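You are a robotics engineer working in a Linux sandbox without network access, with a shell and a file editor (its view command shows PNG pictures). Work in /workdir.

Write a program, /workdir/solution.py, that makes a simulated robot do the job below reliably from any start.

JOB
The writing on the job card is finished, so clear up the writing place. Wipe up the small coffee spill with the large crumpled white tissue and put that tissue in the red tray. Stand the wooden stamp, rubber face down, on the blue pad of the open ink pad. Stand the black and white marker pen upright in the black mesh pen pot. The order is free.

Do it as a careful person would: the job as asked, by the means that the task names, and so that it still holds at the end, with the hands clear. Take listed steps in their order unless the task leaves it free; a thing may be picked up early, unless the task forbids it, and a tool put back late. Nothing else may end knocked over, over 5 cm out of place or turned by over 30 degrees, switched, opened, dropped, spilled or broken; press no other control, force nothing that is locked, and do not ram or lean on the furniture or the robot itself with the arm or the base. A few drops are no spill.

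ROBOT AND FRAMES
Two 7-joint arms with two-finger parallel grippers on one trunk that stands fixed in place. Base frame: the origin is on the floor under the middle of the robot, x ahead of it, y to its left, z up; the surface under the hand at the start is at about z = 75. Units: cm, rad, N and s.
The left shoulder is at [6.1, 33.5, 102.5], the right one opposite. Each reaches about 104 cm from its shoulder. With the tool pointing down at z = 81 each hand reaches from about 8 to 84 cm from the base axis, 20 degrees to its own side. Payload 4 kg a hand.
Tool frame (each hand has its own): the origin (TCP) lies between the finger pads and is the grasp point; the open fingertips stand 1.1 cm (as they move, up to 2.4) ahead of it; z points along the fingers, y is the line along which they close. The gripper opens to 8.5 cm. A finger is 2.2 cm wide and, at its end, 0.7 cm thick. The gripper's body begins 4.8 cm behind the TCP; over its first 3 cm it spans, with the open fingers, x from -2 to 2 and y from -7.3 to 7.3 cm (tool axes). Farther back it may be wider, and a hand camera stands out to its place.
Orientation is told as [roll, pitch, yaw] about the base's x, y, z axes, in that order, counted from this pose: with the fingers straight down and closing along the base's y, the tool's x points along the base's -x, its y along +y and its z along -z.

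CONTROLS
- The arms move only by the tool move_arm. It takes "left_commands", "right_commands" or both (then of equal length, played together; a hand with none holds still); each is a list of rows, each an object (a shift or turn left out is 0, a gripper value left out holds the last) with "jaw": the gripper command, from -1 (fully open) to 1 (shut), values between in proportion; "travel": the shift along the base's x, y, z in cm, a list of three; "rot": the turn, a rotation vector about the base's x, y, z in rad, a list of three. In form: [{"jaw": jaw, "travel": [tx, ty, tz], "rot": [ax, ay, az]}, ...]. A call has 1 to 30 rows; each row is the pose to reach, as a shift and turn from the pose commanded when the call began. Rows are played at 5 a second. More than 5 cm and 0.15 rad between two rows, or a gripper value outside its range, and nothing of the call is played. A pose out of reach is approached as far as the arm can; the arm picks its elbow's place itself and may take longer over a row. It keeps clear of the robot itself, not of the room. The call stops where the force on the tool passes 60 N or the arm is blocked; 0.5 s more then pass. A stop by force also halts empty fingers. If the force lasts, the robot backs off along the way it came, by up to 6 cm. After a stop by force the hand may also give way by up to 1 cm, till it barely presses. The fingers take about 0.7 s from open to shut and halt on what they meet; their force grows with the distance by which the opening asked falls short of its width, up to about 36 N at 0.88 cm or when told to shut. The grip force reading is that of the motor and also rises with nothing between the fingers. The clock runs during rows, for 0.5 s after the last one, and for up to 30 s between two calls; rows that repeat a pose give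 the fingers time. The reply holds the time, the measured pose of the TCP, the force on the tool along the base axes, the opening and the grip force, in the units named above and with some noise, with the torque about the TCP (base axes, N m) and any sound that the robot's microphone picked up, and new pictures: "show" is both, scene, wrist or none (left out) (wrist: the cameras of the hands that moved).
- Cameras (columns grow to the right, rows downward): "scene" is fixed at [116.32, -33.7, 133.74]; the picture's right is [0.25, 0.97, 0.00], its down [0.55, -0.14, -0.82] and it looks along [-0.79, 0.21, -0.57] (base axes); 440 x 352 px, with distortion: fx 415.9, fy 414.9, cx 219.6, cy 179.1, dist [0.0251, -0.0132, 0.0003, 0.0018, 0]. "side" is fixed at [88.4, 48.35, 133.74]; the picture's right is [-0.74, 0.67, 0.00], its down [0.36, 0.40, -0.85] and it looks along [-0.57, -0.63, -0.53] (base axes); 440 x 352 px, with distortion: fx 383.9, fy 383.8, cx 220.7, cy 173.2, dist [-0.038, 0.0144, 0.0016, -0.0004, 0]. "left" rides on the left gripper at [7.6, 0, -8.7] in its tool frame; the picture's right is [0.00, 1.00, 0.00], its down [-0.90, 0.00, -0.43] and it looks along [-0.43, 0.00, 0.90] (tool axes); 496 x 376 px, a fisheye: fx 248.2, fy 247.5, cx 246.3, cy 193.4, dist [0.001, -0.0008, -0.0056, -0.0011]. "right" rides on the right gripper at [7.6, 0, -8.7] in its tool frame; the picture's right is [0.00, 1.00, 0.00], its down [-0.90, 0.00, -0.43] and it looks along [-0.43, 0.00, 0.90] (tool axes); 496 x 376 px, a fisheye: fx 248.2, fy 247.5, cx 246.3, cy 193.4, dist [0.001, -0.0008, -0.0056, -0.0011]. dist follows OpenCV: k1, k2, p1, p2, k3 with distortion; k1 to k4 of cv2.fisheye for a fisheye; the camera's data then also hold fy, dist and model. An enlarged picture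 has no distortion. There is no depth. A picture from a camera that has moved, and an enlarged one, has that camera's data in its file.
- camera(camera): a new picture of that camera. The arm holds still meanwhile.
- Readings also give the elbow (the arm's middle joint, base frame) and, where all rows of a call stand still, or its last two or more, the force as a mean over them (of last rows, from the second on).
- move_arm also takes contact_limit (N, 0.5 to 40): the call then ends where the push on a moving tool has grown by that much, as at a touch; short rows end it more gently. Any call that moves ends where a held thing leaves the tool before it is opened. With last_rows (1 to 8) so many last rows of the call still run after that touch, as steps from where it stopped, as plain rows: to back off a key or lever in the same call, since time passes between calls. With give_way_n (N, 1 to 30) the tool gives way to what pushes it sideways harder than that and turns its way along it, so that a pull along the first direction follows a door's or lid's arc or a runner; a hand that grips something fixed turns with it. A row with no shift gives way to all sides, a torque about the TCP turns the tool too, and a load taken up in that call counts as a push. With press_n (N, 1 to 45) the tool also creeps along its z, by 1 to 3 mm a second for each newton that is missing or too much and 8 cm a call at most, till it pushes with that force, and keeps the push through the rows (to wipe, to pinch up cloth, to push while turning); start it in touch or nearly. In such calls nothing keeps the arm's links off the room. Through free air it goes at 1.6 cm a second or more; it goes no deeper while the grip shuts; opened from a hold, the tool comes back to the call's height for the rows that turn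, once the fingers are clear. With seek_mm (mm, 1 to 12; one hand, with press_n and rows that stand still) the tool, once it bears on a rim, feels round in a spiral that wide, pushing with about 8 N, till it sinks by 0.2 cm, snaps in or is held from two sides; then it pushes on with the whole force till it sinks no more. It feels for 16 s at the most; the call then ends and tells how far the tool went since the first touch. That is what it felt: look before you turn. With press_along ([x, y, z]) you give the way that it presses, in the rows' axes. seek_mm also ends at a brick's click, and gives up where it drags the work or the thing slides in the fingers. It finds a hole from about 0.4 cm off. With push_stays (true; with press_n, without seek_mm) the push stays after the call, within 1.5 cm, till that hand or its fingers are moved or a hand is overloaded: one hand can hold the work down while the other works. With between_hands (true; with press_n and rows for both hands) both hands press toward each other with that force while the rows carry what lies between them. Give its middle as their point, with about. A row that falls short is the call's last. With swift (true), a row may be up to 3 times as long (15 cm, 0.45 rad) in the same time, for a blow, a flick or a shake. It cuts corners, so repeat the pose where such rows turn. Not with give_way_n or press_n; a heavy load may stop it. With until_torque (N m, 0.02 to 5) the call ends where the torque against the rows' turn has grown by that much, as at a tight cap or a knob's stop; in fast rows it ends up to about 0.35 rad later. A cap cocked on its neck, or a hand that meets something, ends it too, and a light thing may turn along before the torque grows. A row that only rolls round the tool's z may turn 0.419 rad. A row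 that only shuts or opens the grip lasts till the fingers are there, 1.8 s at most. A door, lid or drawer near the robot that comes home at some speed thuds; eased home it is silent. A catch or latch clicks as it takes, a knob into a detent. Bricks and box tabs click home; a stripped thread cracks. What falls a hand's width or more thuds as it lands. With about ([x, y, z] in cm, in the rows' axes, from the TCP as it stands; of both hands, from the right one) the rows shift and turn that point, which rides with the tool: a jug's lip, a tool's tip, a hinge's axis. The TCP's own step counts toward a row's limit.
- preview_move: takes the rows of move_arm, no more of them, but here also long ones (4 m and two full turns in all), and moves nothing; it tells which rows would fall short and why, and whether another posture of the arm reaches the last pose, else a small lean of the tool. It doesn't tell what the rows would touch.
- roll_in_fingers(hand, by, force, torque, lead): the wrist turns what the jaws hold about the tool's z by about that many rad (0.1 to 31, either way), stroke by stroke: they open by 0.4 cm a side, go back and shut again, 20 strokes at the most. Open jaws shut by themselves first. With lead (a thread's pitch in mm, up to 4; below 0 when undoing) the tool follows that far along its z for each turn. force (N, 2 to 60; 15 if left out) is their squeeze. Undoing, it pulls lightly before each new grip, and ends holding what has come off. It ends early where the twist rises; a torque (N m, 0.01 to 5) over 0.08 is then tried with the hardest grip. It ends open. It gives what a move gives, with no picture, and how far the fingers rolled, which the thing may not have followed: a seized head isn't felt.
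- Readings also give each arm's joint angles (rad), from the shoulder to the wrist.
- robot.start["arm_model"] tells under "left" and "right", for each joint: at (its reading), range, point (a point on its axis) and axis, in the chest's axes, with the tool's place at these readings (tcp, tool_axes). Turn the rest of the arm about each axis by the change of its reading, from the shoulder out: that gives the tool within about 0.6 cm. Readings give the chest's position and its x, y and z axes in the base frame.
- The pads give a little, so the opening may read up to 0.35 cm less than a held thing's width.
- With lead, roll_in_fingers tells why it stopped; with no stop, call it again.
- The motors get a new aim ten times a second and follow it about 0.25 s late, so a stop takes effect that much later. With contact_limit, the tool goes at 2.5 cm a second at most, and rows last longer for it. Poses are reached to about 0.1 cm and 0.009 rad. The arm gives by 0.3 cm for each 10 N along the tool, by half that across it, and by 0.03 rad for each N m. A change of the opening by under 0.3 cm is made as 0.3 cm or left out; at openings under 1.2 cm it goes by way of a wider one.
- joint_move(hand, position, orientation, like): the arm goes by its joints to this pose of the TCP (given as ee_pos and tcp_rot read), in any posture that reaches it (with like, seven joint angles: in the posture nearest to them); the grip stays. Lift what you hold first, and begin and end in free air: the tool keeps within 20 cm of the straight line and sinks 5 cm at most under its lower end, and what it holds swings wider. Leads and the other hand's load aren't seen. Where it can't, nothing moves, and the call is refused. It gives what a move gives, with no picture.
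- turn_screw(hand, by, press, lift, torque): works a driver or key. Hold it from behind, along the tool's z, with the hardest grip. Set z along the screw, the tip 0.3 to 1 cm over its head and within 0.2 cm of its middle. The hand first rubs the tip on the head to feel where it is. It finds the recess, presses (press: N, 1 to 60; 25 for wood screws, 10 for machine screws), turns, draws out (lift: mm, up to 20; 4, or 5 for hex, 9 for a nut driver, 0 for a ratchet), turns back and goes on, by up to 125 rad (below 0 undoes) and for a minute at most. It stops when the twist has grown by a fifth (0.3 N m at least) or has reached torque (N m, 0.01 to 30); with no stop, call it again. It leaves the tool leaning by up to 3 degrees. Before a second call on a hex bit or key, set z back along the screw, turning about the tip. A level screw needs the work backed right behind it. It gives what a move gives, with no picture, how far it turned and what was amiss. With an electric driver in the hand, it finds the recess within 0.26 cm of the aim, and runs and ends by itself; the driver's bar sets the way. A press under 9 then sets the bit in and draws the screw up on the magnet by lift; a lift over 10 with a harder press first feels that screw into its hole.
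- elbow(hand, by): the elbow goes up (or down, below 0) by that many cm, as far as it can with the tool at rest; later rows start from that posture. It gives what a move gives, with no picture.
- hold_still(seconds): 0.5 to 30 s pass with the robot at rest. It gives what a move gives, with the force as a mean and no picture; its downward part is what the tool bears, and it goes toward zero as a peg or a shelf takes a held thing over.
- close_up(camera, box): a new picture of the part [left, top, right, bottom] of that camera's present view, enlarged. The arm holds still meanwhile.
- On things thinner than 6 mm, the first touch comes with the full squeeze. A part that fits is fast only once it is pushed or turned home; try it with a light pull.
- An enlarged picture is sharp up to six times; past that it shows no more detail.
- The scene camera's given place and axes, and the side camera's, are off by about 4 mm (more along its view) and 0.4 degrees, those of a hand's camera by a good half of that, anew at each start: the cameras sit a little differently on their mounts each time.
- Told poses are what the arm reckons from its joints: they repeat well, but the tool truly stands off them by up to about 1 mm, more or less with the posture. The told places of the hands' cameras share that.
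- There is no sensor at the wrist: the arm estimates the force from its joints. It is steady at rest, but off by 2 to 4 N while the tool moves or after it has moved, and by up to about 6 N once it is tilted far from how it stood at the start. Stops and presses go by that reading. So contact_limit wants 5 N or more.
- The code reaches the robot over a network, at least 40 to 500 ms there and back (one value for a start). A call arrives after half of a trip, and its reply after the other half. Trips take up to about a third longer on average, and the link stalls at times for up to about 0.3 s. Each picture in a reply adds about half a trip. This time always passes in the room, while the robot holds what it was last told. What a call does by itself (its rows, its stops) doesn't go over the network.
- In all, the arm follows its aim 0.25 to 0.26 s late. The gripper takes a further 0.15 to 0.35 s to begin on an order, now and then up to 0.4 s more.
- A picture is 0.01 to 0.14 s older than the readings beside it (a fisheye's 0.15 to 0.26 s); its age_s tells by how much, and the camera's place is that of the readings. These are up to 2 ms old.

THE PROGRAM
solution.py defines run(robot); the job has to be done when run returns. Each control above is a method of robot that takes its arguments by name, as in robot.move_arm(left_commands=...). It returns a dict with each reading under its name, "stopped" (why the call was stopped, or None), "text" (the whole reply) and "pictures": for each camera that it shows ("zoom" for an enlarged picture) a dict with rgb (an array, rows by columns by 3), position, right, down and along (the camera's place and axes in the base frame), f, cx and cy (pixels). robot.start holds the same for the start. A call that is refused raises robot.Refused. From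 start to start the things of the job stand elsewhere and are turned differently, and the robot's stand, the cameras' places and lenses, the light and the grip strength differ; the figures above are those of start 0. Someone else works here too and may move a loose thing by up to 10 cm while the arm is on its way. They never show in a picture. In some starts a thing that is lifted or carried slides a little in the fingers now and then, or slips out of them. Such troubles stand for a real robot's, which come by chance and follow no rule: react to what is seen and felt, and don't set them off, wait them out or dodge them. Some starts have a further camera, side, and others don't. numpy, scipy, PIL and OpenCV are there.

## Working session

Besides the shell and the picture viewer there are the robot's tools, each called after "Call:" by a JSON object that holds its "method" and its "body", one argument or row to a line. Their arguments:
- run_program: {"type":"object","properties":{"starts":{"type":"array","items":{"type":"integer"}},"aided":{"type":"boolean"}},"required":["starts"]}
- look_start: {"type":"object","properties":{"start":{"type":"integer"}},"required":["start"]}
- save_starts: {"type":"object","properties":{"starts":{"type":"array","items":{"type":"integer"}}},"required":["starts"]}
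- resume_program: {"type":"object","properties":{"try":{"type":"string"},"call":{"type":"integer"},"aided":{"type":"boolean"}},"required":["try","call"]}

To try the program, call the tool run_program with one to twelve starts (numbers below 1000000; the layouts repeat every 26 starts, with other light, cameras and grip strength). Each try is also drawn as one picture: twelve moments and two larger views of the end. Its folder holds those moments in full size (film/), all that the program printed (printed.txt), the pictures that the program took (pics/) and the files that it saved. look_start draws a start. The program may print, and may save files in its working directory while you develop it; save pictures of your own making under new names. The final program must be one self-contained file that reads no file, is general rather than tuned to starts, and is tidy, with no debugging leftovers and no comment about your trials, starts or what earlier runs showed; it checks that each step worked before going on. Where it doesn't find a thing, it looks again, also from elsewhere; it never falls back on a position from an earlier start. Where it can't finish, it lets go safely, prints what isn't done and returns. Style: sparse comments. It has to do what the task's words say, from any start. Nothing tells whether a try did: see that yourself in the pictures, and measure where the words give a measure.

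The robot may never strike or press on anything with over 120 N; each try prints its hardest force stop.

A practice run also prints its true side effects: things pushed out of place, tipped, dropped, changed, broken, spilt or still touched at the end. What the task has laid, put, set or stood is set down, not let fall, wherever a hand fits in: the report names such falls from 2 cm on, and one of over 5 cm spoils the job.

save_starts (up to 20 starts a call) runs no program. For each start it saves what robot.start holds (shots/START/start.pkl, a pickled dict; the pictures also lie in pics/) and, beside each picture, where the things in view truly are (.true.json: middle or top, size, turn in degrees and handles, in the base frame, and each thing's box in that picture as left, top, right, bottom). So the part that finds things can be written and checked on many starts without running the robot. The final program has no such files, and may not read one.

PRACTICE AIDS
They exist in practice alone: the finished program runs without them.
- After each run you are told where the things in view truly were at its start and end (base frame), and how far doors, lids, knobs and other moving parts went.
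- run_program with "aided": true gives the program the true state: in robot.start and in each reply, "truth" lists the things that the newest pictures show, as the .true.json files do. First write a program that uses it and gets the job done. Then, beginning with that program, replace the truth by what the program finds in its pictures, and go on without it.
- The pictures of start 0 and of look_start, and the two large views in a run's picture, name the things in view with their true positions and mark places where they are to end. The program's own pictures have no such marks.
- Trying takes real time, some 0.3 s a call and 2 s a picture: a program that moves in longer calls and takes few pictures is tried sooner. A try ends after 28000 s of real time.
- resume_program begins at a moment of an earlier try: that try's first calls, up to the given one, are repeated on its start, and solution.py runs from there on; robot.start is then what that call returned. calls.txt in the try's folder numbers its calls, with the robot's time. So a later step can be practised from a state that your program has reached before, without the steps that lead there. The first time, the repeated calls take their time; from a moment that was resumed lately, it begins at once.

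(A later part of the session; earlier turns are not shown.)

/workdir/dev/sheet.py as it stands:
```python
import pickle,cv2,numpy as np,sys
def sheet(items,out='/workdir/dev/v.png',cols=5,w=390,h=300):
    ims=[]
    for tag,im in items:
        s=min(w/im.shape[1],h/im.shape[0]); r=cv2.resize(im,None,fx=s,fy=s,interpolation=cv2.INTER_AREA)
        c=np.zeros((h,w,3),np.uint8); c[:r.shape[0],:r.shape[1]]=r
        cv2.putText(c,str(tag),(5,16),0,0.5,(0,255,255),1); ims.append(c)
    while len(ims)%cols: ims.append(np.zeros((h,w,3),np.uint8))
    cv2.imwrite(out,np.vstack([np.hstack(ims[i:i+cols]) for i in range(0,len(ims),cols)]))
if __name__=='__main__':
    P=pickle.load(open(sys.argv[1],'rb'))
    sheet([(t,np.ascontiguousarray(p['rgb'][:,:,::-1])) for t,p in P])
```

```bash
cd /workdir/dev && cat p2.py
```

```text
def held_stamp(view, knob, attitude):
    """Refines the pose of the stamp in the fingers; returns knob, attitude and the fit."""
    tool = axes(view.pose)
    reach = 1.2 * np.abs(view.project(knob + STAMP_POINTS @ attitude.T)[:, 0] - view.camera["cx"]).max()
    outline = Outline(view, knob - 3 * attitude[:, 2], "dark", reach)

    def placed(p):
        swing = Rotation.from_rotvec(p[3] * tool[:, 1]).as_matrix()
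        return knob + tool @ p[:3], swing @ attitude @ turn(p[4])

    def fit(p):
        return outline.overlap(*placed(p)) - 0.01 * (p[0] ** 2 + 10 * p[1] ** 2 + p[2] ** 2) - 0.15 * min(abs(p[3]), 0.2) - 0.2 * p[4] ** 2
    firsts = [np.array([0, 0, slide, swing, 0.0]) for slide in (0, 0.8) for swing in np.radians(np.arange(-60, 61, 10))]
    p, score = max((climb(fit, first, (0.3, 0.15, 0.4, 0.1, 0.15)) for first in sorted(firsts, key=fit)[-2:]), key=lambda r: r[1])
    return (*placed(p), score)


def held_marker(view, grip, free, cap_out):
    """The marker's angle from the tool's z toward its x and its free end (tool frame), from where its
    colours change. `grip` is the gripped point and `free` the length that was left ahead of it."""
    tool = axes(view.pose)
    eye = (view.camera["position"] - view.pose[:3]) @ tool
    bearings = np.radians(np.arange(-62, 18, 0.1))
    rays = eye * [1, 0, 1] + 14 * np.stack([np.sin(bearings), 0 * bearings, np.cos(bearings)], -1)
    strip = rays[:, None] + np.linspace(-0.45, 0.45, 7)[:, None] * [0, 1, 0]
    profile = np.log(np.median(view.sample(view.rgb, view.pose[:3] + strip @ tool.T)[0], 1))
    total = np.r_[np.zeros((1, 3)), np.cumsum(profile, 0)]
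    edges = np.cumsum(np.maximum(0, np.abs(ndimage.gaussian_filter1d(profile, 3, 0, order=1)).max(1) - 0.015))
    angle, ahead, aside = (a.ravel() for a in np.meshgrid(np.radians(np.arange(-30, 66, 1.0)),
                                                          free + np.arange(-2.5, 2.6, 0.1), np.arange(-0.6, 0.7, 0.15)))
    along, normal = np.stack([np.sin(angle), np.cos(angle)], -1), np.stack([np.cos(angle), -np.sin(angle)], -1)
    end = grip[[0, 2]] + ahead[:, None] * along + aside[:, None] * normal

    def index(back):
        ray = end - back * along + 0.85 * normal - eye[[0, 2]]
        return np.clip((np.arctan2(ray[:, 0], ray[:, 1]) - bearings[0]) / (bearings[1] - bearings[0]), 14, len(bearings) - 15).astype(int)

    def mean(a, b):
        a, b = np.minimum(a, b), np.maximum(a, b) + 1
        return (total[b] - total[a]) / (b - a)[:, None]

    def rise(i):
        return (mean(i + 1, i + 4) - mean(i - 4, i - 1) + mean(i + 1, i + 12) - mean(i - 12, i - 1)) / 2
    outer, inner = (MARKER_CAP, MARKER_PLUG) if cap_out else (MARKER_PLUG, MARKER_CAP)
    tip, first, second = index(0), index(outer), index(MARKER_LENGTH - inner)
    score = (np.clip(-rise(first)[:, 1], -1, 1.2) + 0.7 * np.clip(rise(second)[:, 1], -1, 1.2)
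             + 0.7 * np.clip(rise(tip).max(1), -1, 1.0) + 0.5 * np.clip((mean(first, second) - mean(tip, first))[:, 1], -1, 1.2)
             - np.maximum(0, edges[tip - 9] - edges[first + 9]) - 0.6 * aside ** 2 - 0.03 * (ahead - free) ** 2)
    best = score.argmax()
    return float(angle[best]), np.array([end[best, 0], 0, end[best, 1]]), float(score[best])


def stain_left(view, centre):
    """Area, worst place and seen share of what is browner than the table round `centre`."""
    grid = Grid.around(centre, 8, 0.1)
    points = grid.points(TABLE)
    rgb, seen = view.sample(view.rgb, points)
    others = np.maximum.reduce([view.sample(view.maps[name], points)[0] for name in ("red", "blue", "pale", "soaked")])
    seen &= cv2.dilate((others > 0.5).astype(np.uint8), grid.disc(0.6)) == 0
    if not seen.any():
        return 0.0, centre, 0.0
    distance = np.hypot(grid.x - centre[0], grid.y - centre[1])
    brown = ndimage.gaussian_filter(np.log(rgb[..., 1] / rgb[..., 2]), 1.5)
    brown -= np.median(brown[seen])
    stain = seen & (distance < 5.5) & (brown > 0.05)
    worst = points.reshape(-1, 3)[ndimage.gaussian_filter(stain * brown ** 2, 8).argmax()] if stain.any() else centre
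    return float(stain.sum() * grid.step ** 2), worst, float(seen[distance < 3].mean())


def tissue_in_tray(view, tray):
    """Whether the soaked tissue shows inside the tray's rim and hardly any of it beyond."""
    grid = Grid.around(tray.at, 9, 0.1)
    labels, _ = ndimage.label(plan_view([view], "soaked", grid, TRAY_RIM, 0) > 0.5)
    u, v, _ = np.moveaxis(tray.local(grid.points(TRAY_RIM)), -1, 0)
    inside, outside = (box(u, v, *np.add(TRAY_SIZE, more)) > 0.5 for more in (-1.0, 0.6))
    areas = np.bincount(labels[inside], minlength=2)[1:] * grid.step ** 2
    tissue = np.isin(labels, 1 + np.flatnonzero(areas > 0.5))
    return areas.max() > 2.5 and (tissue & ~outside).sum() * grid.step ** 2 < 1.0


# ---------------------------------------------------------------- room for the hand

class Room:
    """Obstacles: whatever no camera has seen through to the bare table counts as taken."""

    def __init__(self):
        self.grid = Grid((8, 96, -88, 52), 1.0)
        self.levels = np.arange(TABLE + 0.5, TABLE + 40)
        self.cells = np.stack([self.grid.points(z) for z in self.levels], 2)
        self.solid = self.cells[..., 2] < TABLE + 28
        self.distance = None

    def carve(self, view):
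        bare = cv2.erode((view.maps["table"] > 0.5).astype(np.uint8) & view.clear, np.ones((5, 5), np.uint8), borderValue=0)
        u, v = np.round(view.project(self.cells[self.solid])).T
        u, v = np.clip(u, 0, bare.shape[1] - 1).astype(int), np.clip(v, 0, bare.shape[0] - 1).astype(int)
        self.solid[self.solid] = bare[v, u] == 0
        self.solid = np.logical_and.accumulate(self.solid, 2)
        self.distance = None

    def forget(self, point, radius):
        self.solid[np.hypot(self.grid.x - point[0], self.grid.y - point[1]) < radius] = False
        self.distance = None

    def _on_table(self):
        solid = self.solid.copy()
        near_edge = np.argmax((~solid[..., 0]).sum(1) > 25)
        solid[:near_edge + 4] = False
        return solid

    def gaps(self, points):
        if self.distance is None:
            self.distance = ndimage.distance_transform_edt(~self._on_table())
        return ndimage.map_coordinates(self.distance, (points - self.cells[0, 0, 0]).T, order=1, mode="nearest")

    def bulky(self, point):
        """Whether a place belongs to something as broad and tall as a carton."""
        core = ndimage.distance_transform_edt(self._on_table()[..., 8]) > 6
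        return (np.hypot(self.grid.x - point[0], self.grid.y - point[1])[core] < 10).any()


def hand_spheres(width, fingers):
    """The hand as spheres (x, y, z, radius) in the tool frame."""
    spheres = [(0, 0, -7, 3.3), (0, 0, -11, 4.4), (0, 0, -16, 4.8), (0, 0, -22, 4.8), (0, 0, -30, 5.5),
               (8.2, 0, -10, 2.7), (-5, 0, -10.5, 3.0)]
    for side in (-1, 1):
        spheres += [(6, 2 * side, -16, 3.3), (0, side * (width / 4 + 3.2), -6.3, 2.2)]
        if fingers:
            spheres += [(0, side * (width / 2 + 1.3), -3, 1.8), (0, side * (width / 2 + 0.4), finger_reach(width) - 1.1, 1.2)]
    return np.array(spheres, float)


# ---------------------------------------------------------------- the arm

class Setback(Exception):
    """A step went wrong; the task it belongs to can be begun again."""


class OutOfReach(Setback):
    pass


def between(start, poses, stride, swing):
    path = []
    for pose in poses:
        change = pose - start
        count = max(1, int(np.ceil(max(np.linalg.norm(change[:3]) / stride, np.hypot(*change[3:]) / swing))))
        path += [start + change * (k + 1) / count for k in range(count)]
        start = pose
    return path


class Arm:
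    def __init__(self, robot, side):
        self.robot, self.side = robot, side
        self._note(robot.start, np.zeros(5), False)
        chest = np.array(robot.start["chest position"])
        model = robot.start["arm_model"][side]
        joints = np.array(model["point"])
        self.shoulder = chest + joints[1]
        self.span = np.linalg.norm(joints[3] - joints[1]) + np.linalg.norm(joints[5] - joints[3])
        self.hand_length = np.linalg.norm(model["tcp"] - joints[5])

    def _note(self, reply, aim, played):
        """Takes in a reply. Rows count from the last aim if the arm got there, else from the reading."""
        roll, pitch, yaw = reply[self.side + "_tcp_rot"]
        self.reply = reply
        self.pose = np.r_[reply[self.side + "_ee_pos"], aim[3] + wrap(yaw - aim[3]), pitch]
        error = self.pose - aim
        there = played and np.linalg.norm(error[:3]) < 0.4 and np.abs([roll, *error[3:]]).max() < 0.015
        self.aim, self.tool = (aim, axes(aim)) if there else (self.pose, turn(yaw, pitch, roll) @ DOWN)

    @property
    def width(self):
        return self.reply[self.side + "_gripper_width"]

    @property
    def force(self):
        return np.array(self.reply[self.side + "_contact_force"])

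    def strain(self, pose):
        """A cost that grows as the elbow or the wrist's roll nears the end of its range."""
        x, y, z = pose[:3] - self.hand_length * axes(pose)[:, 2] - self.shoulder
        stretch = np.sqrt(x * x + y * y + z * z) / self.span
        roll = pose[3] + 2.5 - 0.8 * np.arctan2(y, x)
        excess = np.array([(stretch - 0.92) / 0.015, (stretch - 0.965) / 0.004, (0.45 - stretch) / 0.025, (abs(roll) - 2.3) / 0.15])
        return float((np.maximum(excess, 0) ** 2).sum())

    def _rows(self, path, width=None):
        rows, last = [], np.zeros(3)
        for pose, opening in zip(path, np.broadcast_to(width, len(path))):
            vector = Rotation.from_matrix(axes(pose) @ self.tool.T).as_rotvec()
            other = vector * (1 - 2 * np.pi / max(np.linalg.norm(vector), 1e-6))
            last = min(vector, other, key=lambda v: np.linalg.norm(v - last))
            rows.append({"travel": (pose - self.aim)[:3].tolist(), "rot": last.tolist()})
            if opening is not None:
                rows[-1]["jaw"] = float(np.clip(1 - opening / 4.25, -1, 1))
        return rows

    def _lead_in(self, pose):
        """Rows that take out a turn that a stopped move has left, where that is too much for one row."""
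        vector = Rotation.from_matrix(axes(pose) @ self.tool.T).as_rotvec()
        count = int(np.linalg.norm(vector) / 0.148)
        return [{"rot": (vector * (k + 1) / (count + 1)).tolist()} for k in range(count)]

    def can_reach(self, poses):
        try:
            reply = self.robot.preview_move(**{self.side + "_commands": self._rows(between(self.pose, poses, 30, 0.7))})
        except self.robot.Refused:
            return False
        return "fall short" not in reply["text"]

    def play(self, path, width=None, **options):
        """Plays poses as rows; returns why the arm stopped early, if it did."""
        while path:
            lead = self._lead_in(path[0])
            rows, path = path[:30 - len(lead)], path[30 - len(lead):]
            extra = {key: value for key, value in options.items() if not path or key != "show"}
            try:
                reply = self.robot.move_arm(**{self.side + "_commands": lead + self._rows(rows, width)}, **extra)
            except self.robot.Refused as refusal:
                raise Setback(f"a move was refused: {refusal}") from None
            self._note(reply, rows[-1], not reply["stopped"])
            if reply["stopped"]:
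                return reply["stopped"]
        return None

    def must_play(self, path, width=None, **options):
        stopped = self.play(path, width, **options)
        if stopped:
            raise Setback(stopped)

    def move(self, *poses, stride=4.0, width=None, look=False):
        """A move through free air; with look, returns the hand camera's view at its end."""
        path = between(self.pose, poses, stride, 0.033 * max(stride, 3))
        self.must_play(path + path[-1:] * 2 * look, width, **({"show": "wrist"} if look else {}))
        error = self.pose - poses[-1]
        if np.linalg.norm(error[:3]) > 1.5 or np.abs(error[3:]).max() > 0.12:
            raise OutOfReach("the arm fell short of its aim")
        return self._view(self.reply) if look else None

    def take_posture(self, pose, joints):
        """Goes to a pose in the posture nearest to these joint angles, if it can."""
        try:
            reply = self.robot.joint_move(hand=self.side, position=pose[:3].tolist(), orientation=[0.0, pose[4], pose[3]], like=joints)
        except self.robot.Refused:
            return False
        self._note(reply, pose, False)
        return True

    def feel(self, goal, stride=0.5, limit=6):
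        """Moves toward the goal till something is touched; returns the distance left."""
        for _ in range(3):
            resting = self.force
            stopped = self.play(between(self.pose, [goal], stride, 0.1), contact_limit=limit)
            left = float(np.linalg.norm(self.pose[:3] - goal[:3]))
            if stopped and "force" not in stopped:
                raise Setback(stopped)
            if not stopped or left < 0.3:
                break
            stopped = self.play(between(self.pose, [self.pose + (goal - self.pose) * min(1, 0.5 / left)], 0.17, 0.1), contact_limit=limit)
            if stopped or np.linalg.norm(self.force - resting) > limit:
                break
        return float(np.linalg.norm(self.pose[:3] - goal[:3]))

    def grip(self, width):
        self.play([self.aim] * 5, width)
        if self.reply[self.side + "_gripper_force"] < 5 and abs(self.width - width) > 0.5:
            self.play([self.aim] * 3, width)
        return self.width

    def _view(self, reply):
        return View(reply["pictures"][self.side], self.pose, self.width)
```

```bash
cd /workdir/dev && cat p1.py
```

```text
"""Clears the writing place: stamp onto the ink pad, marker into the pen pot,
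spill wiped up with the tissue, tissue into the red tray.

The right arm does the work and finds everything with its hand camera.
Units are cm and rad. A hand pose is [x, y, z, yaw, pitch].
"""
from contextlib import suppress
from dataclasses import dataclass, replace

import cv2
import numpy as np
from scipy import ndimage
from scipy.spatial.transform import Rotation

TABLE = 75.0
UP = np.array([0.0, 0.0, 1.0])
DOWN = np.diag([-1.0, 1.0, -1.0])
WORK_AREA = (16.0, 84.0, -68.0, 36.0)

PAD_SIZE, PAD_TOP = (9.6, 5.8), TABLE + 1.4
TRAY_SIZE, TRAY_FLOOR, TRAY_RIM = (11.0, 8.5), TABLE + 0.4, TABLE + 2.8
POT_RADIUS, POT_FLOOR, POT_RIM = 4.0, TABLE + 0.4, TABLE + 9.8
CARD_SIZE = (12.7, 9.0)
STAMP_BLOCK, STAMP_KNOB, STAMP_HEIGHT = (6.0, 3.2), 6.4, 7.8
MARKER_LENGTH, MARKER_RADIUS, MARKER_CAP, MARKER_PLUG = 13.5, 0.9, 4.9, 0.85


# ---------------------------------------------------------------- geometry

def ramp(value, zero, one):
    return np.clip((value - zero) / (one - zero), 0, 1)


def wrap(angle, period=2 * np.pi):
    return (angle + period / 2) % period - period / 2


def heading(angle):
    return np.array([np.cos(angle), np.sin(angle), 0.0])


def turn(yaw, pitch=0.0, roll=0.0):
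    return Rotation.from_euler("xyz", [roll, pitch, yaw]).as_matrix()


def axes(pose):
    """Tool axes. The camera is on the side opposite to heading(yaw); a pitch above 0 points the fingers to that side."""
    return turn(pose[3], pose[4]) @ DOWN


def pose_at(point, yaw, pitch=0.0, offset=(0.0, 0.0, 0.0)):
    """The hand pose that puts `offset` (tool frame) at `point`."""
    return np.r_[np.asarray(point) - turn(yaw, pitch) @ DOWN @ np.asarray(offset), yaw, pitch]


def shifted(pose, shift):
    return pose + np.r_[shift, 0.0, 0.0]


def apart(a, b):
    return float(np.hypot(a[0] - b[0], a[1] - b[1]))


def box_corners(xs, ys, zs):
    return np.array([[x, y, z] for x in xs for y in ys for z in zs], float)


def finger_reach(width):
    """How far the fingertips stand ahead of the TCP."""
    return np.sqrt(5.7 ** 2 - (width / 2 - 0.6) ** 2) - 3.3


def climb(score, start, steps, halvings=4):
    """Pattern search for a maximum."""
    best, steps = np.array(start, float), np.array(steps, float)
    top = score(best)
    for _ in range(halvings):
        for _ in range(12):
            before = top
            for step in np.r_[np.diag(steps), -np.diag(steps)]:
                value = score(best + step)
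                if value > top:
                    best, top = best + step, value
            if top == before:
                break
        steps /= 2
    return best, top


@dataclass
class Thing:
    at: np.ndarray
    yaw: float = 0.0
    score: float = 0.0
    size: tuple = (0.0, 0.0)
    lying: str = ""

    def local(self, points):
        return (np.asarray(points) - self.at) @ turn(self.yaw)


class Grid:
    def __init__(self, area, step):
        self.step = step
        self.x, self.y = np.meshgrid(np.arange(area[0], area[1] + step / 2, step),
                                     np.arange(area[2], area[3] + step / 2, step), indexing="ij")

    @classmethod
    def around(cls, point, radius, step):
        if point is None:
            return cls(WORK_AREA, step)
        return cls((point[0] - radius, point[0] + radius, point[1] - radius, point[1] + radius), step)

    def points(self, z):
        return np.stack([self.x, self.y, np.full_like(self.x, z)], -1)

    def disc(self, radius):
        size = 2 * int(round(radius / self.step)) + 1
        return cv2.getStructuringElement(cv2.MORPH_ELLIPSE, (size, size))

    def patch(self, radius, yaw=0.0):
        """Coordinates of a kernel's cells along and across the direction yaw."""
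        line = np.arange(-int(radius / self.step), int(radius / self.step) + 1) * self.step
        x, y = np.meshgrid(line, line, indexing="ij")
        return x * np.cos(yaw) + y * np.sin(yaw), y * np.cos(yaw) - x * np.sin(yaw)


# ---------------------------------------------------------------- pictures

class View:
    """A picture with colours taken relative to the green table's."""

    def __init__(self, picture, pose=None, width=None):
        self.camera, self.pose = picture, pose
        self.frame = np.array([picture["right"], picture["down"], picture["along"]], float).T
        rgb = cv2.GaussianBlur(picture["rgb"].astype(np.float32), (0, 0), 0.7) + 2
        r, g, b = rgb.transpose(2, 0, 1)
        green = (g > 1.35 * r) & (g > 0.85 * b) & (g > 25)
        table = np.median(rgb[green], 0) if green.sum() > 200 else np.array([50.0, 110.0, 106.0])
        cast = float(table[2] / table[1] / 0.96)
        r, g, b = r * cast / table[1], g / table[1], b / cast / table[1]
        self.rgb = np.dstack([r, g, b]).astype(np.float32)
        red, blue = r / g, b / g
        neutral = ramp(red, 0.68, 0.88) * ramp(red, 1.45, 1.25) * ramp(blue, 1.3, 1.15)
        self.maps = {
            "table": ramp(red, 0.9, 0.8) * ramp(blue, 1.2, 1.1) * ramp(blue, 0.75, 0.85) * ramp(g, 0.35, 0.5),
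            "blue": ramp(blue, 1.2, 1.4) * ramp(red, 1.1, 0.95),
            "red": ramp(red, 1.4, 1.8) * ramp(blue, 0.68, 0.78),
            "wood": ramp(r / b, 1.25, 1.5) * ramp(red, 0.95, 1.05) * ramp(red, 1.7, 1.55) * ramp(blue, 0.9, 0.82) * ramp(g, 0.25, 0.4),
            "pale": ramp(g, 1.05, 1.45) * ramp(red, 0.84, 0.93) * ramp(r / b, 1.55, 1.35) * ramp(blue, 1.2, 1.1),
            "soaked": ramp(g, 0.55, 0.75) * ramp(red, 0.9, 0.98) * ramp(red, 1.8, 1.55) * ramp(blue, 1.15, 1.05),
            "dark": ramp(g, 1.45, 1.1) * np.maximum(neutral * ramp(r / b, 1.6, 1.35), ramp(g, 0.6, 0.4) * ramp(red, 1.6, 1.3)),
            "warmth": red,
            "stain": ramp(g, 0.95, 0.6) * ramp(red, 0.6, 0.8) * ramp(red, 1.7, 1.5),
        }
        self.maps["tray"] = np.maximum(self.maps["red"], ndimage.binary_fill_holes(self.maps["red"] > 0.5))
        self.clear = self._clear_of_hand(width)

    def _clear_of_hand(self, width):
        rows, columns = self.rgb.shape[:2]
        clear = np.ones((rows, columns), np.uint8)
        if self.pose is None:
            return clear
        v, u = np.mgrid[:rows, :columns]
        clear[np.hypot(u - self.camera["cx"], v - self.camera["cy"]) > 0.98 * self.camera["f"]] = 0
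        tool, tip = axes(self.pose).T, finger_reach(width)
        for side in (-1, 1):
            finger = np.r_[box_corners((-1.35, 1.35), side * (width / 2 + np.array([-0.25, 1.0])), (tip + 0.2, tip - 4.5)),
                           box_corners((-1.5, 1.5), (side * (width / 2 + 1.9),), (tip - 2.5,))]
            links = box_corners((-2, 2.1), side * (width / 2 + np.array([0.0, 2.0, 4.5])), (tip - 4.6, -7.5))
            for part in (finger, links):
                cv2.fillConvexPoly(clear, cv2.convexHull(self.project(self.pose[:3] + part @ tool).astype(np.int32)), 0)
        clear[int(self.project(self.pose[:3] + np.array([0.0, 0.0, -3.8 if width > 3.5 else -2.5]) @ tool)[1]):] = 0
        return clear

    def project(self, points):
        c = self.camera
        x, y, z = np.moveaxis((np.asarray(points, float) - c["position"]) @ self.frame, -1, 0)
        k = c.get("dist", (0, 0, 0, 0, 0))
        if c.get("model") == "fisheye":
            r = np.hypot(x, y) + 1e-9
            t = np.minimum(np.arctan2(r, z), 1.4)
            s = t * t
            scale = t * (1 + s * (k[0] + s * (k[1] + s * (k[2] + s * k[3])))) / r
            x, y = x * scale, y * scale
        else:
            z = np.maximum(z, 1e-3)
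            x, y = x / z, y / z
            s = np.minimum(x * x + y * y, 1.0)
            scale = 1 + s * (k[0] + s * (k[1] + s * k[4]))
            x, y = (x * scale + 2 * k[2] * x * y + k[3] * (s + 2 * x * x),
                    y * scale + 2 * k[3] * x * y + k[2] * (s + 2 * y * y))
        return np.stack([c["cx"] + c["f"] * x, c["cy"] + c.get("fy", c["f"]) * y], -1)

    def sample(self, image, points):
        """Values of an image at a 2-D array of points, and where these are in plain view."""
        pixels = np.clip(self.project(points), -10, 5000).astype(np.float32)
        values = cv2.remap(image, pixels, None, cv2.INTER_LINEAR, borderMode=cv2.BORDER_REPLICATE)
        return values, cv2.remap(self.clear, pixels, None, cv2.INTER_NEAREST) > 0

    def hide(self, spheres):
        """Leaves out what lies behind spheres that ride with the tool."""
        for sphere in spheres:
            centre = self.pose[:3] + axes(self.pose) @ sphere[:3]
            radius = self.camera["f"] * sphere[3] / np.linalg.norm(centre - self.camera["position"])
            cv2.circle(self.clear, tuple(int(c) for c in self.project(centre)), int(radius), 0, -1)


def plan_view(views, colour, grid, z, unseen, least=False):
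    """A colour map projected onto the level z: the mean over the views, or the least."""
    stack = np.ma.stack([np.ma.masked_array(values, ~seen) for values, seen in
                         (view.sample(view.maps[colour], grid.points(z)) for view in views)])
    return (stack.min(0) if least else stack.mean(0)).filled(unseen).astype(np.float32)


def box(u, v, length, width, middle=0.0):
    return ramp(length / 2 - abs(u - middle), -0.15, 0.15) * ramp(width / 2 - abs(v), -0.15, 0.15)


def ring(u, v, inner, outer):
    r = np.hypot(u, v)
    return ramp(r - inner, -0.15, 0.15) * ramp(outer - r, -0.15, 0.15)


def unit(kernel):
    return kernel / kernel.sum()


def outlined(u, v, length, width, middle=0.0, border=1.2):
    inside = box(u, v, length, width, middle)
    return unit(inside) - unit(box(u, v, length + 2 * border, width + 2 * border, middle) - inside)


def match(views, near, layers, kernels, period, least, z=TABLE):
    """Finds the place and turn at which kernels(u, v) fit the layers (a colour and the levels it shows at) best."""
    reach = 9.0

    def best(grid, yaws, margin):
        maps = [np.min([plan_view(views, colour, grid, level, 0.45 * (colour != "table")) for level in levels], 0)
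                for colour, *levels in layers]
        found = None
        for yaw in yaws:
            fit = sum(cv2.filter2D(image, -1, kernel.astype(np.float32), borderType=cv2.BORDER_REPLICATE)
                      for image, kernel in zip(maps, kernels(*grid.patch(reach, yaw))))
            if margin:
                fit[:margin] = fit[-margin:] = fit[:, :margin] = fit[:, -margin:] = -1
            cell = np.unravel_index(fit.argmax(), fit.shape)
            if found is None or fit[cell] > found.score:
                found = Thing(np.array([grid.x[cell], grid.y[cell], z]), yaw, float(fit[cell]))
        return found

    rough = best(Grid.around(near, 21, 0.4 if period else 0.2), np.arange(0, period, np.radians(10)) if period else [0.0], 0)
    fine = best(Grid.around(rough.at, reach + 1.2, 0.15), rough.yaw + np.radians(np.arange(-7.5, 8, 1.5) if period else [0]), int(reach / 0.15))
    return fine if fine.score > least else None


# ---------------------------------------------------------------- finding the things

def find_pad(views, near=None):
    length, width = np.add(PAD_SIZE, 0.75)  # the pad's dark frame looks blue as well
    return match(views, near, [("blue", PAD_TOP)], lambda u, v: [outlined(u, v, length, width)], np.pi, 0.55, PAD_TOP)


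def find_tray(views, near=None):
    return match(views, near, [("tray", TRAY_RIM, TABLE)], lambda u, v: [outlined(u, v, *TRAY_SIZE)], np.pi, 0.6, TRAY_FLOOR)


def find_card(views, near=None):
    return match(views, near, [("pale", TABLE)], lambda u, v: [outlined(u, v, *CARD_SIZE)], np.pi, 0.45)


def find_pot(views, near=None):
    def kernels(u, v):
        rim = unit(ring(u, v, 3.5, 4.0)) - 0.65 * unit(ring(u, v, 4.25, 4.9)) - 0.35 * unit(ring(u, v, 2.7, 3.25))
        return [0.7 * rim, 0.3 * (unit(ring(u, v, -1, 3.6)) - unit(ring(u, v, 4.2, 5.2)))]
    return match(views, near, [("dark", POT_RIM - 0.2), ("dark", POT_FLOOR)], kernels, 0, 0.25, POT_FLOOR)


def find_marker(views, near=None):
    """The marker lying down; its yaw points to the cap."""
    barrel = MARKER_LENGTH - MARKER_CAP - MARKER_PLUG

    def kernels(u, v):
        cap = outlined(u, v, MARKER_CAP, 2 * MARKER_RADIUS, (MARKER_LENGTH - MARKER_CAP) / 2, 0.8)
        plug = outlined(u, v, MARKER_PLUG, 1.6, (MARKER_PLUG - MARKER_LENGTH) / 2, 0.6)
        white, edged, beside = (box(u, v, barrel, width, (MARKER_PLUG - MARKER_CAP) / 2) for width in (1.5, 2.2, 3.8))
        return [0.5 * cap + 0.2 * plug, 0.3 * unit(white), 0.2 * (unit(beside - edged) - unit(white))]
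    level = TABLE + MARKER_RADIUS
    return match(views, near, [("dark", level + 0.2), ("pale", level + 0.4), ("table", level)], kernels, 2 * np.pi, 0.58, level)


def find_spill(views, near=None):
    def kernels(u, v):
        return [0.6 * unit(ring(u, v, -1, 0.9)) - 0.6 * unit(ring(u, v, 2.4, 3.4)), 0.4 * unit(ring(u, v, 2.4, 3.4))]
    spill = match(views, near, [("stain", TABLE), ("table", TABLE)], kernels, 0, 0.72)
    if spill:
        grid = Grid.around(spill.at, 2.6, 0.1)
        stain = plan_view(views, "stain", grid, TABLE, 0) > 0.4
        if stain.any():
            spill.at = grid.points(TABLE)[stain].mean(0)
    return spill


def blob_shape(points):
    """Middle, direction, length and width of a cloud of points on a level."""
    middle = points.mean(0)
    along = np.linalg.eigh(np.cov((points - middle)[:, :2].T))[1][:, 1]
    thing = Thing(middle, float(np.arctan2(along[1], along[0])))
    low, high = np.percentile(thing.local(points), [1, 99], axis=0)
    thing.at = middle + turn(thing.yaw) @ ((low + high) / 2)
    thing.size = tuple((high - low)[:2])
    return thing


def find_tissue(views, near=None, card=None, colour="pale"):
    """A pale, narrow blob. Broad pale things (card, mug, cloth, tub) and the marker are taken away first."""
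    grid, level = Grid.around(near, 22, 0.2), TABLE + 1.4
    pale = plan_view(views, colour, grid, level, -1, least=True)
    unseen = pale < 0
    mask = cv2.morphologyEx((pale > 0.4).astype(np.uint8), cv2.MORPH_CLOSE, grid.disc(0.2))
    solid = ndimage.binary_fill_holes(cv2.morphologyEx(mask, cv2.MORPH_CLOSE, grid.disc(0.4))).astype(np.uint8)
    broad = np.zeros_like(mask)
    for yaw in np.radians(np.arange(0, 90, 7.5)):
        broad |= cv2.morphologyEx(solid, cv2.MORPH_OPEN, (box(*grid.patch(5, yaw), 5.8, 5.8) > 0.5).astype(np.uint8))
    mask[cv2.dilate(broad, grid.disc(0.4)) > 0] = 0
    if card:
        eye = views[-1].camera["position"]
        behind = eye + (grid.points(level) - eye) * (eye[2] - TABLE) / (eye[2] - level)
        u, v, _ = np.moveaxis(card.local(behind), -1, 0)
        mask[box(u, v, CARD_SIZE[0] + 1, CARD_SIZE[1] + 1) > 0.5] = 0
    labels, count = ndimage.label(cv2.morphologyEx(mask, cv2.MORPH_OPEN, grid.disc(0.4)))
    ground = np.maximum(plan_view(views, "table", grid, level, 0.5), plan_view(views, "red", grid, level, 0))
    warmth = plan_view(views, "warmth", grid, level, 1.0)
    found = []
    for label in range(1, count + 1):
        blob = labels == label
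        blob &= warmth > min(np.percentile(warmth[blob], 75) - 0.07, 0.96)  # glare on the table is greener
        area = blob.sum() * grid.step ** 2
        if not 5 < area < 60:
            continue
        thing = blob_shape(grid.points(level)[blob])
        border = (cv2.dilate(blob.astype(np.uint8), grid.disc(1.4)) > cv2.dilate(blob.astype(np.uint8), grid.disc(0.6)))
        thing.score = float(ground[border].mean() * ramp(area, 3, 14 if colour == "pale" else 8) * ramp(thing.size[0], 17, 14)
                            * ramp(thing.size[1], 1.2, 2.0) * ramp(thing.size[1], 9, 3.5) * (1 - unseen[border].mean()))
        if near is not None:
            thing.score *= float(ramp(apart(thing.at, near), 45, 0))
        found.append(thing)
    best = max(found, key=lambda thing: thing.score, default=None)
    return best if best and best.score > 0.4 else None


def lathe(*rings):
    angles = np.linspace(0, 2 * np.pi, 14, endpoint=False)
    return np.array([[r * np.cos(a), r * np.sin(a), z] for z, r in rings for a in angles])


STAMP_PARTS = [box_corners((-2.85, 2.85), (-1.45, 1.45), (0.6, 2.3)), lathe((2.3, 0.9), (4.9, 0.85)),
               lathe((4.9, 0.85), (STAMP_KNOB, 1.52), (7.6, 1.35), (STAMP_HEIGHT, 0.4))]
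STAMP_POINTS = np.concatenate(STAMP_PARTS) - STAMP_KNOB * UP
STAMP_SPLITS = np.cumsum([len(part) for part in STAMP_PARTS])[:-1]
# The stamp's resting attitudes, with the knob's height; when it lies, its foot is toward +x.
STAMP_RESTS = {"": (np.eye(3), STAMP_KNOB),
               "side": (turn(0, -np.pi / 2) @ turn(np.pi / 2), 1.6),
               "end": (turn(0, -np.pi / 2 - 0.33), 1.6)}


class Outline:
    """Tells how well the stamp, in some pose, covers the wood-coloured patch near a point of a view.
    Pixels of the colour `unsure` count for nothing, nor do those farther than `reach` from the middle column."""

    def __init__(self, view, point, unsure, reach=np.inf):
        self.view = view
        around = view.project(point + box_corners((-8, 8), (-8, 8), (-2, 2)))
        self.corner = np.clip(around.min(0), 0, np.array(view.clear.shape[::-1]) - 8).astype(int)
        far = np.maximum(around.max(0).astype(int), self.corner + 8)
        window = np.s_[self.corner[1]:far[1], self.corner[0]:far[0]]
        wood = view.maps["wood"][window] > 0.5
        reds, _ = ndimage.label(view.maps["red"][window] > 0.5)
        touching = np.unique(reds[ndimage.binary_dilation(wood, iterations=2)])
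        for red in touching[touching > 0]:
            if np.median(view.rgb[window][reds == red, 0]) < 1.2:  # the rubber face is darker than the tray
                wood |= reds == red
        wood = ndimage.binary_fill_holes(ndimage.binary_closing(wood, np.ones((3, 3))))
        labels, _ = ndimage.label(wood)
        areas = np.bincount(labels.ravel(), minlength=2)[1:]
        wood = np.isin(labels, 1 + np.flatnonzero(areas > 0.03 * areas.max()))
        sure = wood | ~ndimage.binary_closing(view.maps[unsure][window] > 0.5, np.ones((5, 5)))
        columns = self.corner[0] + np.arange(wood.shape[1])
        self.counts = (view.clear[window] > 0) & sure & (np.abs(columns - view.camera["cx"]) < reach)
        blur = 0.2 * view.camera["f"] / np.linalg.norm(point - view.camera["position"])
        self.wood = cv2.GaussianBlur(wood.astype(np.float32), (0, 0), blur) * self.counts
        self.area = self.wood.sum()

    def overlap(self, knob, attitude):
        pixels = (self.view.project(knob + STAMP_POINTS @ attitude.T) - self.corner) * 8
        drawn = np.zeros(self.wood.shape, np.uint8)
        for part in np.split(pixels.astype(np.int32), STAMP_SPLITS):
            cv2.fillConvexPoly(drawn, cv2.convexHull(part), 1, shift=3)
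        drawn = (drawn > 0) & self.counts
        shared = self.wood[drawn].sum()
        return shared / max(1, np.count_nonzero(drawn) + self.area - shared)


def stamp_fits(view, middle, floor):
    """The poses in which the stamp would best give the patch round `middle`, for each way that it can rest."""
    outline = Outline(view, middle, "pale")  # the block bears a white label
    seen = view.sample(view.maps["wood"], (middle + box_corners((-3, 0, 3), (-3, 0, 3), (0,)))[None])[1].mean()
    for lying, (attitude, height) in STAMP_RESTS.items():
        def fit(p):
            return outline.overlap(np.array([p[0], p[1], floor + height]), turn(p[2]) @ attitude)

        def guess(yaw):
            return np.r_[(middle - (3.4 if lying else 0) * heading(yaw))[:2], yaw]
        yaw = max(np.arange(0, 2 * np.pi if lying else np.pi, np.pi / 6), key=lambda yaw: fit(guess(yaw)))
        for first in (yaw, yaw + np.pi) if lying else (yaw,):
            p, score = climb(fit, guess(first), (0.8, 0.8, 0.25))
            yield Thing(np.array([p[0], p[1], floor + height]), p[2], score * (0.96 if lying else 1) * (0.7 + 0.3 * seen), lying=lying)


def find_stamp(views, near, ground):
    """The stamp, standing or lying; its place is that of the knob. ground(point) is the level there, if the stamp can be there."""
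    grid = Grid.around(near, 21, 0.25)
    found = []
    for view in views:
        wood = (plan_view([view], "wood", grid, TABLE + 3, 0) > 0.5).astype(np.uint8)
        labels, count = ndimage.label(cv2.morphologyEx(wood, cv2.MORPH_CLOSE, grid.disc(0.5)))
        for label in range(1, count + 1):
            if 7 < (labels == label).sum() * grid.step ** 2 < 50:
                middle = grid.points(TABLE + 3)[labels == label].mean(0)
                floor = ground(middle)
                found += stamp_fits(view, middle, floor) if floor else []
    best = max(found, key=lambda thing: thing.score, default=None)
    return best if best and best.score > 0.5 else None
```

```bash
cd /workdir/dev && cat wrap.py; cat lg.sh; cat rp.py; ls ../runs | tail -12
```

```text
# ================= dev wrapper
import pickle, time, traceback
LOG = []
DUE = {}; LATE = [False]
NAMES = {'pad': ('ink pad', 'top'), 'tray': ('red reject tray', 'centre'), 'pot': ('pen pot', 'centre'), 'marker': ('marker pen', 'centre'),
         'tissue': ('large crumpled tissue', 'centre'), 'stamp': ('rubber stamp', 'centre')}
STATE = {'truth': [], 'clock': 0, 'seen': {}}
def truth_of(name):
    if name not in NAMES: return None
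    n, k = NAMES[name]
    for t in STATE['truth']:
        if t['name'] == n and k in t: return t
def say(*a):
    with open('log.txt', 'a') as f: _print(f"[{STATE['clock']:.0f}|{STATE.get('n',0)}]", *a, file=f)
_print = print
def print(*a):
    say('PRINT', *a); _print(*[str(x)[:70] for x in a])
def fmt(v, d=1): return '(' + ','.join(f'{x:.{d}f}' for x in v) + ')'
class Proxy:
    def __init__(s, robot):
        s._r = robot; s.start = robot.start; s.Refused = robot.Refused
        STATE['truth'] = robot.start.get('truth', [])
    def __getattr__(s, name):
        f = getattr(s._r, name)
        def call(**kw):
            STATE['n'] = STATE.get('n', 0) + 1
            if STATE['clock'] > 520 or (STATE.get('t0') and STATE['clock'] - STATE['t0'] > 260): raise RuntimeError('dev time limit')
            if STATE.get('job') and STATE['job'].soaked: STATE.setdefault('t0', STATE['clock'])
            job = STATE.get('job'); hn = job and job.hold and job.hold.name
            if name == 'move_arm' and hn and 'drop:' + hn[:2] in SKIP and DUE[hn] > 0 and not (hn == 'tissue' and LATE[0] and not job.wiped):
                rows = kw['right_commands']; k = DUE[hn]; DUE[hn] -= len(rows)
                if DUE[hn] <= 0:
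                    r = f(right_commands=rows[:k]); w = r['right_gripper_width']
                    f(right_commands=[{'jaw': 1 - (w + 2) / 4.25}] * 3); r = f(right_commands=[{'jaw': 1}] * 4, show='wrist')
                    say('INJECT drop', hn, r['right_ee_pos'], r['right_gripper_width'], [(t['centre'], t.get('tilt'), t.get('yaw')) for t in r.get('truth', []) if t['name'] == NAMES[hn][0] and 'centre' in t])
                    r['stopped'] = 'the held thing left the tool'
                    return r
            r = f(**kw)
            STATE['clock'] = r.get('clock', STATE['clock'])
            if r.get('truth'):
                STATE['truth'] = r['truth']
                for nm in NAMES:
                    t = truth_of(nm)
                    if t:
                        c = np.array(t[NAMES[nm][1]]); o = STATE['seen'].get(nm)
                        held = STATE.get('job') and STATE['job'].hold and STATE['job'].hold.name == nm
                        if o is not None and not held and apart(c, o) > 1: say('  TRUTH moved', nm, fmt(o), '->', fmt(c), 'tilt', t.get('tilt'), 'tcp', r.get('right_ee_pos'))
                        STATE['seen'][nm] = None if held else c
            if name == 'move_arm' and r['stopped'] and 'as was asked' not in r['stopped']: say('  stop:', r['stopped'][:80], r['right_ee_pos'], r['right_contact_force'], r['right_gripper_width'])
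            if name in ('move_arm', 'joint_move'):
                with open('moves.txt', 'a') as g: _print(STATE['n'], r['clock'], len(kw.get('right_commands', [])), r['right_ee_pos'], r['right_tcp_rot'], r['right_joint angles'], r['right_elbow'], r['right_contact_force'], r['right_gripper_width'], r['right_gripper_force'], '|', ' / '.join(l for l in r['text'].split('\n') if not l.startswith(('left_', 'right_', 'chest', 'clock', 'truth')))[:300], file=g)
            if name == 'preview_move' and 'fall short' in r['text']: say('  preview:', r['text'].split('(', 1)[1][:60])
            return r
        return call
def patch():
    oview = Arm._view
    def _view(s, reply):
        j = STATE.get('job')
        LOG.append(dict(position=reply['pictures'][s.side]['position'], pose=s.pose, width=s.width, truth=STATE['truth'], n=STATE.get('n'),
                        hold=None if not (j and j.hold) else dict(j.hold.__dict__)))
        return oview(s, reply)
    Arm._view = _view
    ofind = Job.find
    def find(s, name, views, near=None):
        r = ofind(s, name, views, near); t = truth_of(name)
        e = ''
        if r and t:
            e = 'err ' + fmt(r.at[:2] - np.array(t[NAMES[name][1]])[:2]) + (f" {wrap(np.degrees(r.yaw) - t['yaw'], 180):.0f}d" if 'yaw' in t and name != 'pot' else '')
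        say('find', name, r and f'{fmt(r.at)} y{np.degrees(r.yaw):.0f} s{r.score:.2f} {r.lying} {fmt(r.size) if r.size[0] else ""}', e)
        return r
    Job.find = find
    ofirst = Job.first_in_reach
    def first(s, options):
        o = ofirst(s, options); c = min((x for x in options if x[1] is o), key=lambda x: x[0])
        say('plan', f'{c[0]:.1f}', *[fmt(p[:3], 0) + fmt(np.degrees(p[3:]), 0) for p in ([c[2][1], c[2][-1]] if len(c[2]) > 3 else c[2][-1:])]); return o
    Job.first_in_reach = first
    omeasure = Job.measure_hold
    def measure(s, view):
        omeasure(s, view); h = s.hold; R = axes(view.pose); t = truth_of(h.name)
        say('held', h.name, 'w', s.arm.width, 'foot', fmt(view.pose[:3] + R @ h.foot), f'tilt {np.degrees(np.arccos(min(1, (R @ h.attitude)[2, 2]))):.0f}',
            t and f"T {t['centre']} tilt {t.get('tilt')} foot {t.get('foot_top_z')}")
    Job.measure_hold = measure
    for nm in ('stamp_is_on_pad', 'marker_is_in_pot', 'tissue_is_in_tray', 'marker_first'):
        def make(f, nm):
            def g(s):
                r = f(s); t = truth_of(nm.split('_')[0]); say('CHECK', nm, r, t and {k: t[k] for k in ('centre', 'tilt', 'yaw') if k in t}); return r
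            return g
        setattr(Job, nm, make(getattr(Job, nm), nm))
    ogrip = Arm.grip
    def grip(s, w):
        r = ogrip(s, w); say('grip', w, '->', r, 'at', fmt(s.pose[:3], 2)); return r
    Arm.grip = grip
    global held_marker
    ohm = held_marker
    def held_marker(view, grip, free, cap_out):
        r = ohm(view, grip, free, cap_out); say('held_marker', f'{np.degrees(r[0]):.0f} free {free:.1f} -> {np.linalg.norm(r[1] - grip):.1f} s{r[2]:.2f}', cap_out); return r
    global stain_left
    ostain = stain_left
    def stain_left(view, centre):
        r = ostain(view, centre); say('stain', f'{r[0]:.2f}', fmt(r[1]), f'{r[2]:.2f}'); return r
    global tissue_in_tray
    otray = tissue_in_tray
    def tissue_in_tray(view, tray):
        r = otray(view, tray); t = truth_of('tissue'); say('in tray?', r, t and (t['centre'], 'local', fmt(tray.local(t['centre'])), 'top', t['top_z'])); return r
    oinit = Job.__init__
    def init(s, robot):
        oinit(s, robot); STATE['job'] = s
    Job.__init__ = init
_run = run
def run(robot):
    patch()
    rng = np.random.default_rng(int(abs(robot.start['right_ee_pos'][0] * 100 + robot.start['left_ee_pos'][1] * 7777)))
    DUE.update(stamp=int(rng.integers(3, 18)), marker=int(rng.integers(8, 30)), tissue=int(rng.integers(4, 14))); LATE[0] = rng.random() < 0.5
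    if 'shift' in SKIP:
        oprep = Job.prepare
        def prep(s):
            oprep(s)
            for nm in ('pad', 'pot', 'tray', 'stamp', 'marker', 'tissue'):
                if s.things[nm]: s.things[nm].at = s.things[nm].at + rng.uniform(6, 10) * heading(rng.uniform(0, 6.28)); s.things[nm].yaw += rng.uniform(-0.5, 0.5)
        Job.prepare = prep
    if 'tissue' in SKIP.split():
        Job.wipe_and_bin = lambda s: None
        Job.tissue_is_in_tray = lambda s: True
    if 'rigid' in SKIP:
        Job.place_stamp = Job.place_marker = lambda s: None
        Job.stamp_is_on_pad = Job.marker_is_in_pot = lambda s: True
    try:
        _run(Proxy(robot))
    except Exception:
        say(traceback.format_exc()); _print('CRASH')
    pickle.dump(dict(log=LOG, solid=np.packbits(STATE['job'].room.solid), shape=STATE['job'].room.solid.shape), open('log.pkl', 'wb'))
#!/bin/bash
for d in /workdir/runs/$1*; do echo "== $(basename $d) previews failed: $(grep -c preview: $d/log.txt)"; grep -v preview: $d/log.txt | grep -vE "${2:-find .*err \(-?0\.[0-5],-?0\.[0-5]\)|\|[0-9]\] find [a-z]* \(|marker_first False|plan [0-9]\.|grip [0-9]}" | cut -c1-130 | head -${3:-40}; done
import glob,json,pickle,sys
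exec(open('/workdir/dev/p1.py').read()+open('/workdir/dev/p2.py').read()+open('/workdir/dev/p3.py').read())
from sheet import sheet
def load(f):
    c=json.load(open(f[:-4]+'.json')); c={k:(np.array(v) if isinstance(v,list) else v) for k,v in c.items()}
    c['rgb']=cv2.imread(f)[:,:,::-1].copy(); return c
def rundir(r): return r if str(r).startswith('/') else glob.glob(f'/workdir/runs/{int(r):03d}_*')[0] if isinstance(r,int) else '/workdir/runs/%03d_start%s'%(int(r.split('_')[0]),r.split('_')[1])
def views(r):
    d=rundir(r); L=pickle.load(open(d+'/log.pkl','rb'))['log']; out=[]
    fs=sorted(glob.glob(d+'/pics/*_right.png'))[1:]; k=0
    for e in L:
        while k<len(fs) and np.linalg.norm(np.array(json.load(open(fs[k][:-4]+'.json'))['position'])-e['position'])>0.03: k+=1
        if k>=len(fs): break
        v=View(load(fs[k]),e['pose'],e['width']); v.log=e; v.n=e['n']; v.file=fs[k]; out.append(v); k+=1
    return out
def startviews(r):
    d=rundir(r); out=[]
    for n in ('left','right','scene','side'):
        f=d+f'/pics/000_{n}.png'
        if not glob.glob(f): continue
        c=load(f)
        out.append(View(c,np.r_[c['position']+[7.58,0,-8.73],0,0],8.5) if n in('left','right') else View(c))
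    return out
def bgr(v): return np.ascontiguousarray(v.camera['rgb'][:,:,::-1])
def tr(v,name,key='centre'):
    for t in v.log['truth']:
        if t['name']==name and key in t: return t
def heightmap(room):
    h=room.solid.sum(2); im=cv2.applyColorMap((h*9).clip(0,255).astype(np.uint8),cv2.COLORMAP_JET)
    return cv2.resize(im,None,fx=5,fy=5,interpolation=cv2.INTER_NEAREST)

def allruns(first=9): return [d for d in sorted(glob.glob('/workdir/runs/*')) if int(d.split('/')[-1][:3])>=first and glob.glob(d+'/log.pkl')]
def picview(f,width):
    c=load(f); R=np.array([c['right'],c['down'],c['along']]).T@np.linalg.inv(np.array([[0,1,0],[-.9,0,-.43],[-.43,0,.9]]).T)
    _,pitch,yaw=Rotation.from_matrix(R@DOWN).as_euler('xyz')
    return View(c,np.r_[c['position']-R@[7.58,0,-8.73],yaw,pitch],width)
class FakeRobot:
    def __init__(s,n): s.start=pickle.load(open(f'/workdir/shots/{n}/start.pkl','rb'))
def fakejob(r):
    d=rundir(r); j=Job(FakeRobot(int(d.split('start')[1]))); L=pickle.load(open(d+'/log.pkl','rb'))
    j.room.solid=np.unpackbits(L['solid'])[:np.prod(L['shape'])].reshape(L['shape']).astype(bool); return j
035_start66
035_start68
035_start71
035_start78
035_start79
035_start80
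036_start71
036_start78
036_start79
036_start81
036_start82
036_start83
```

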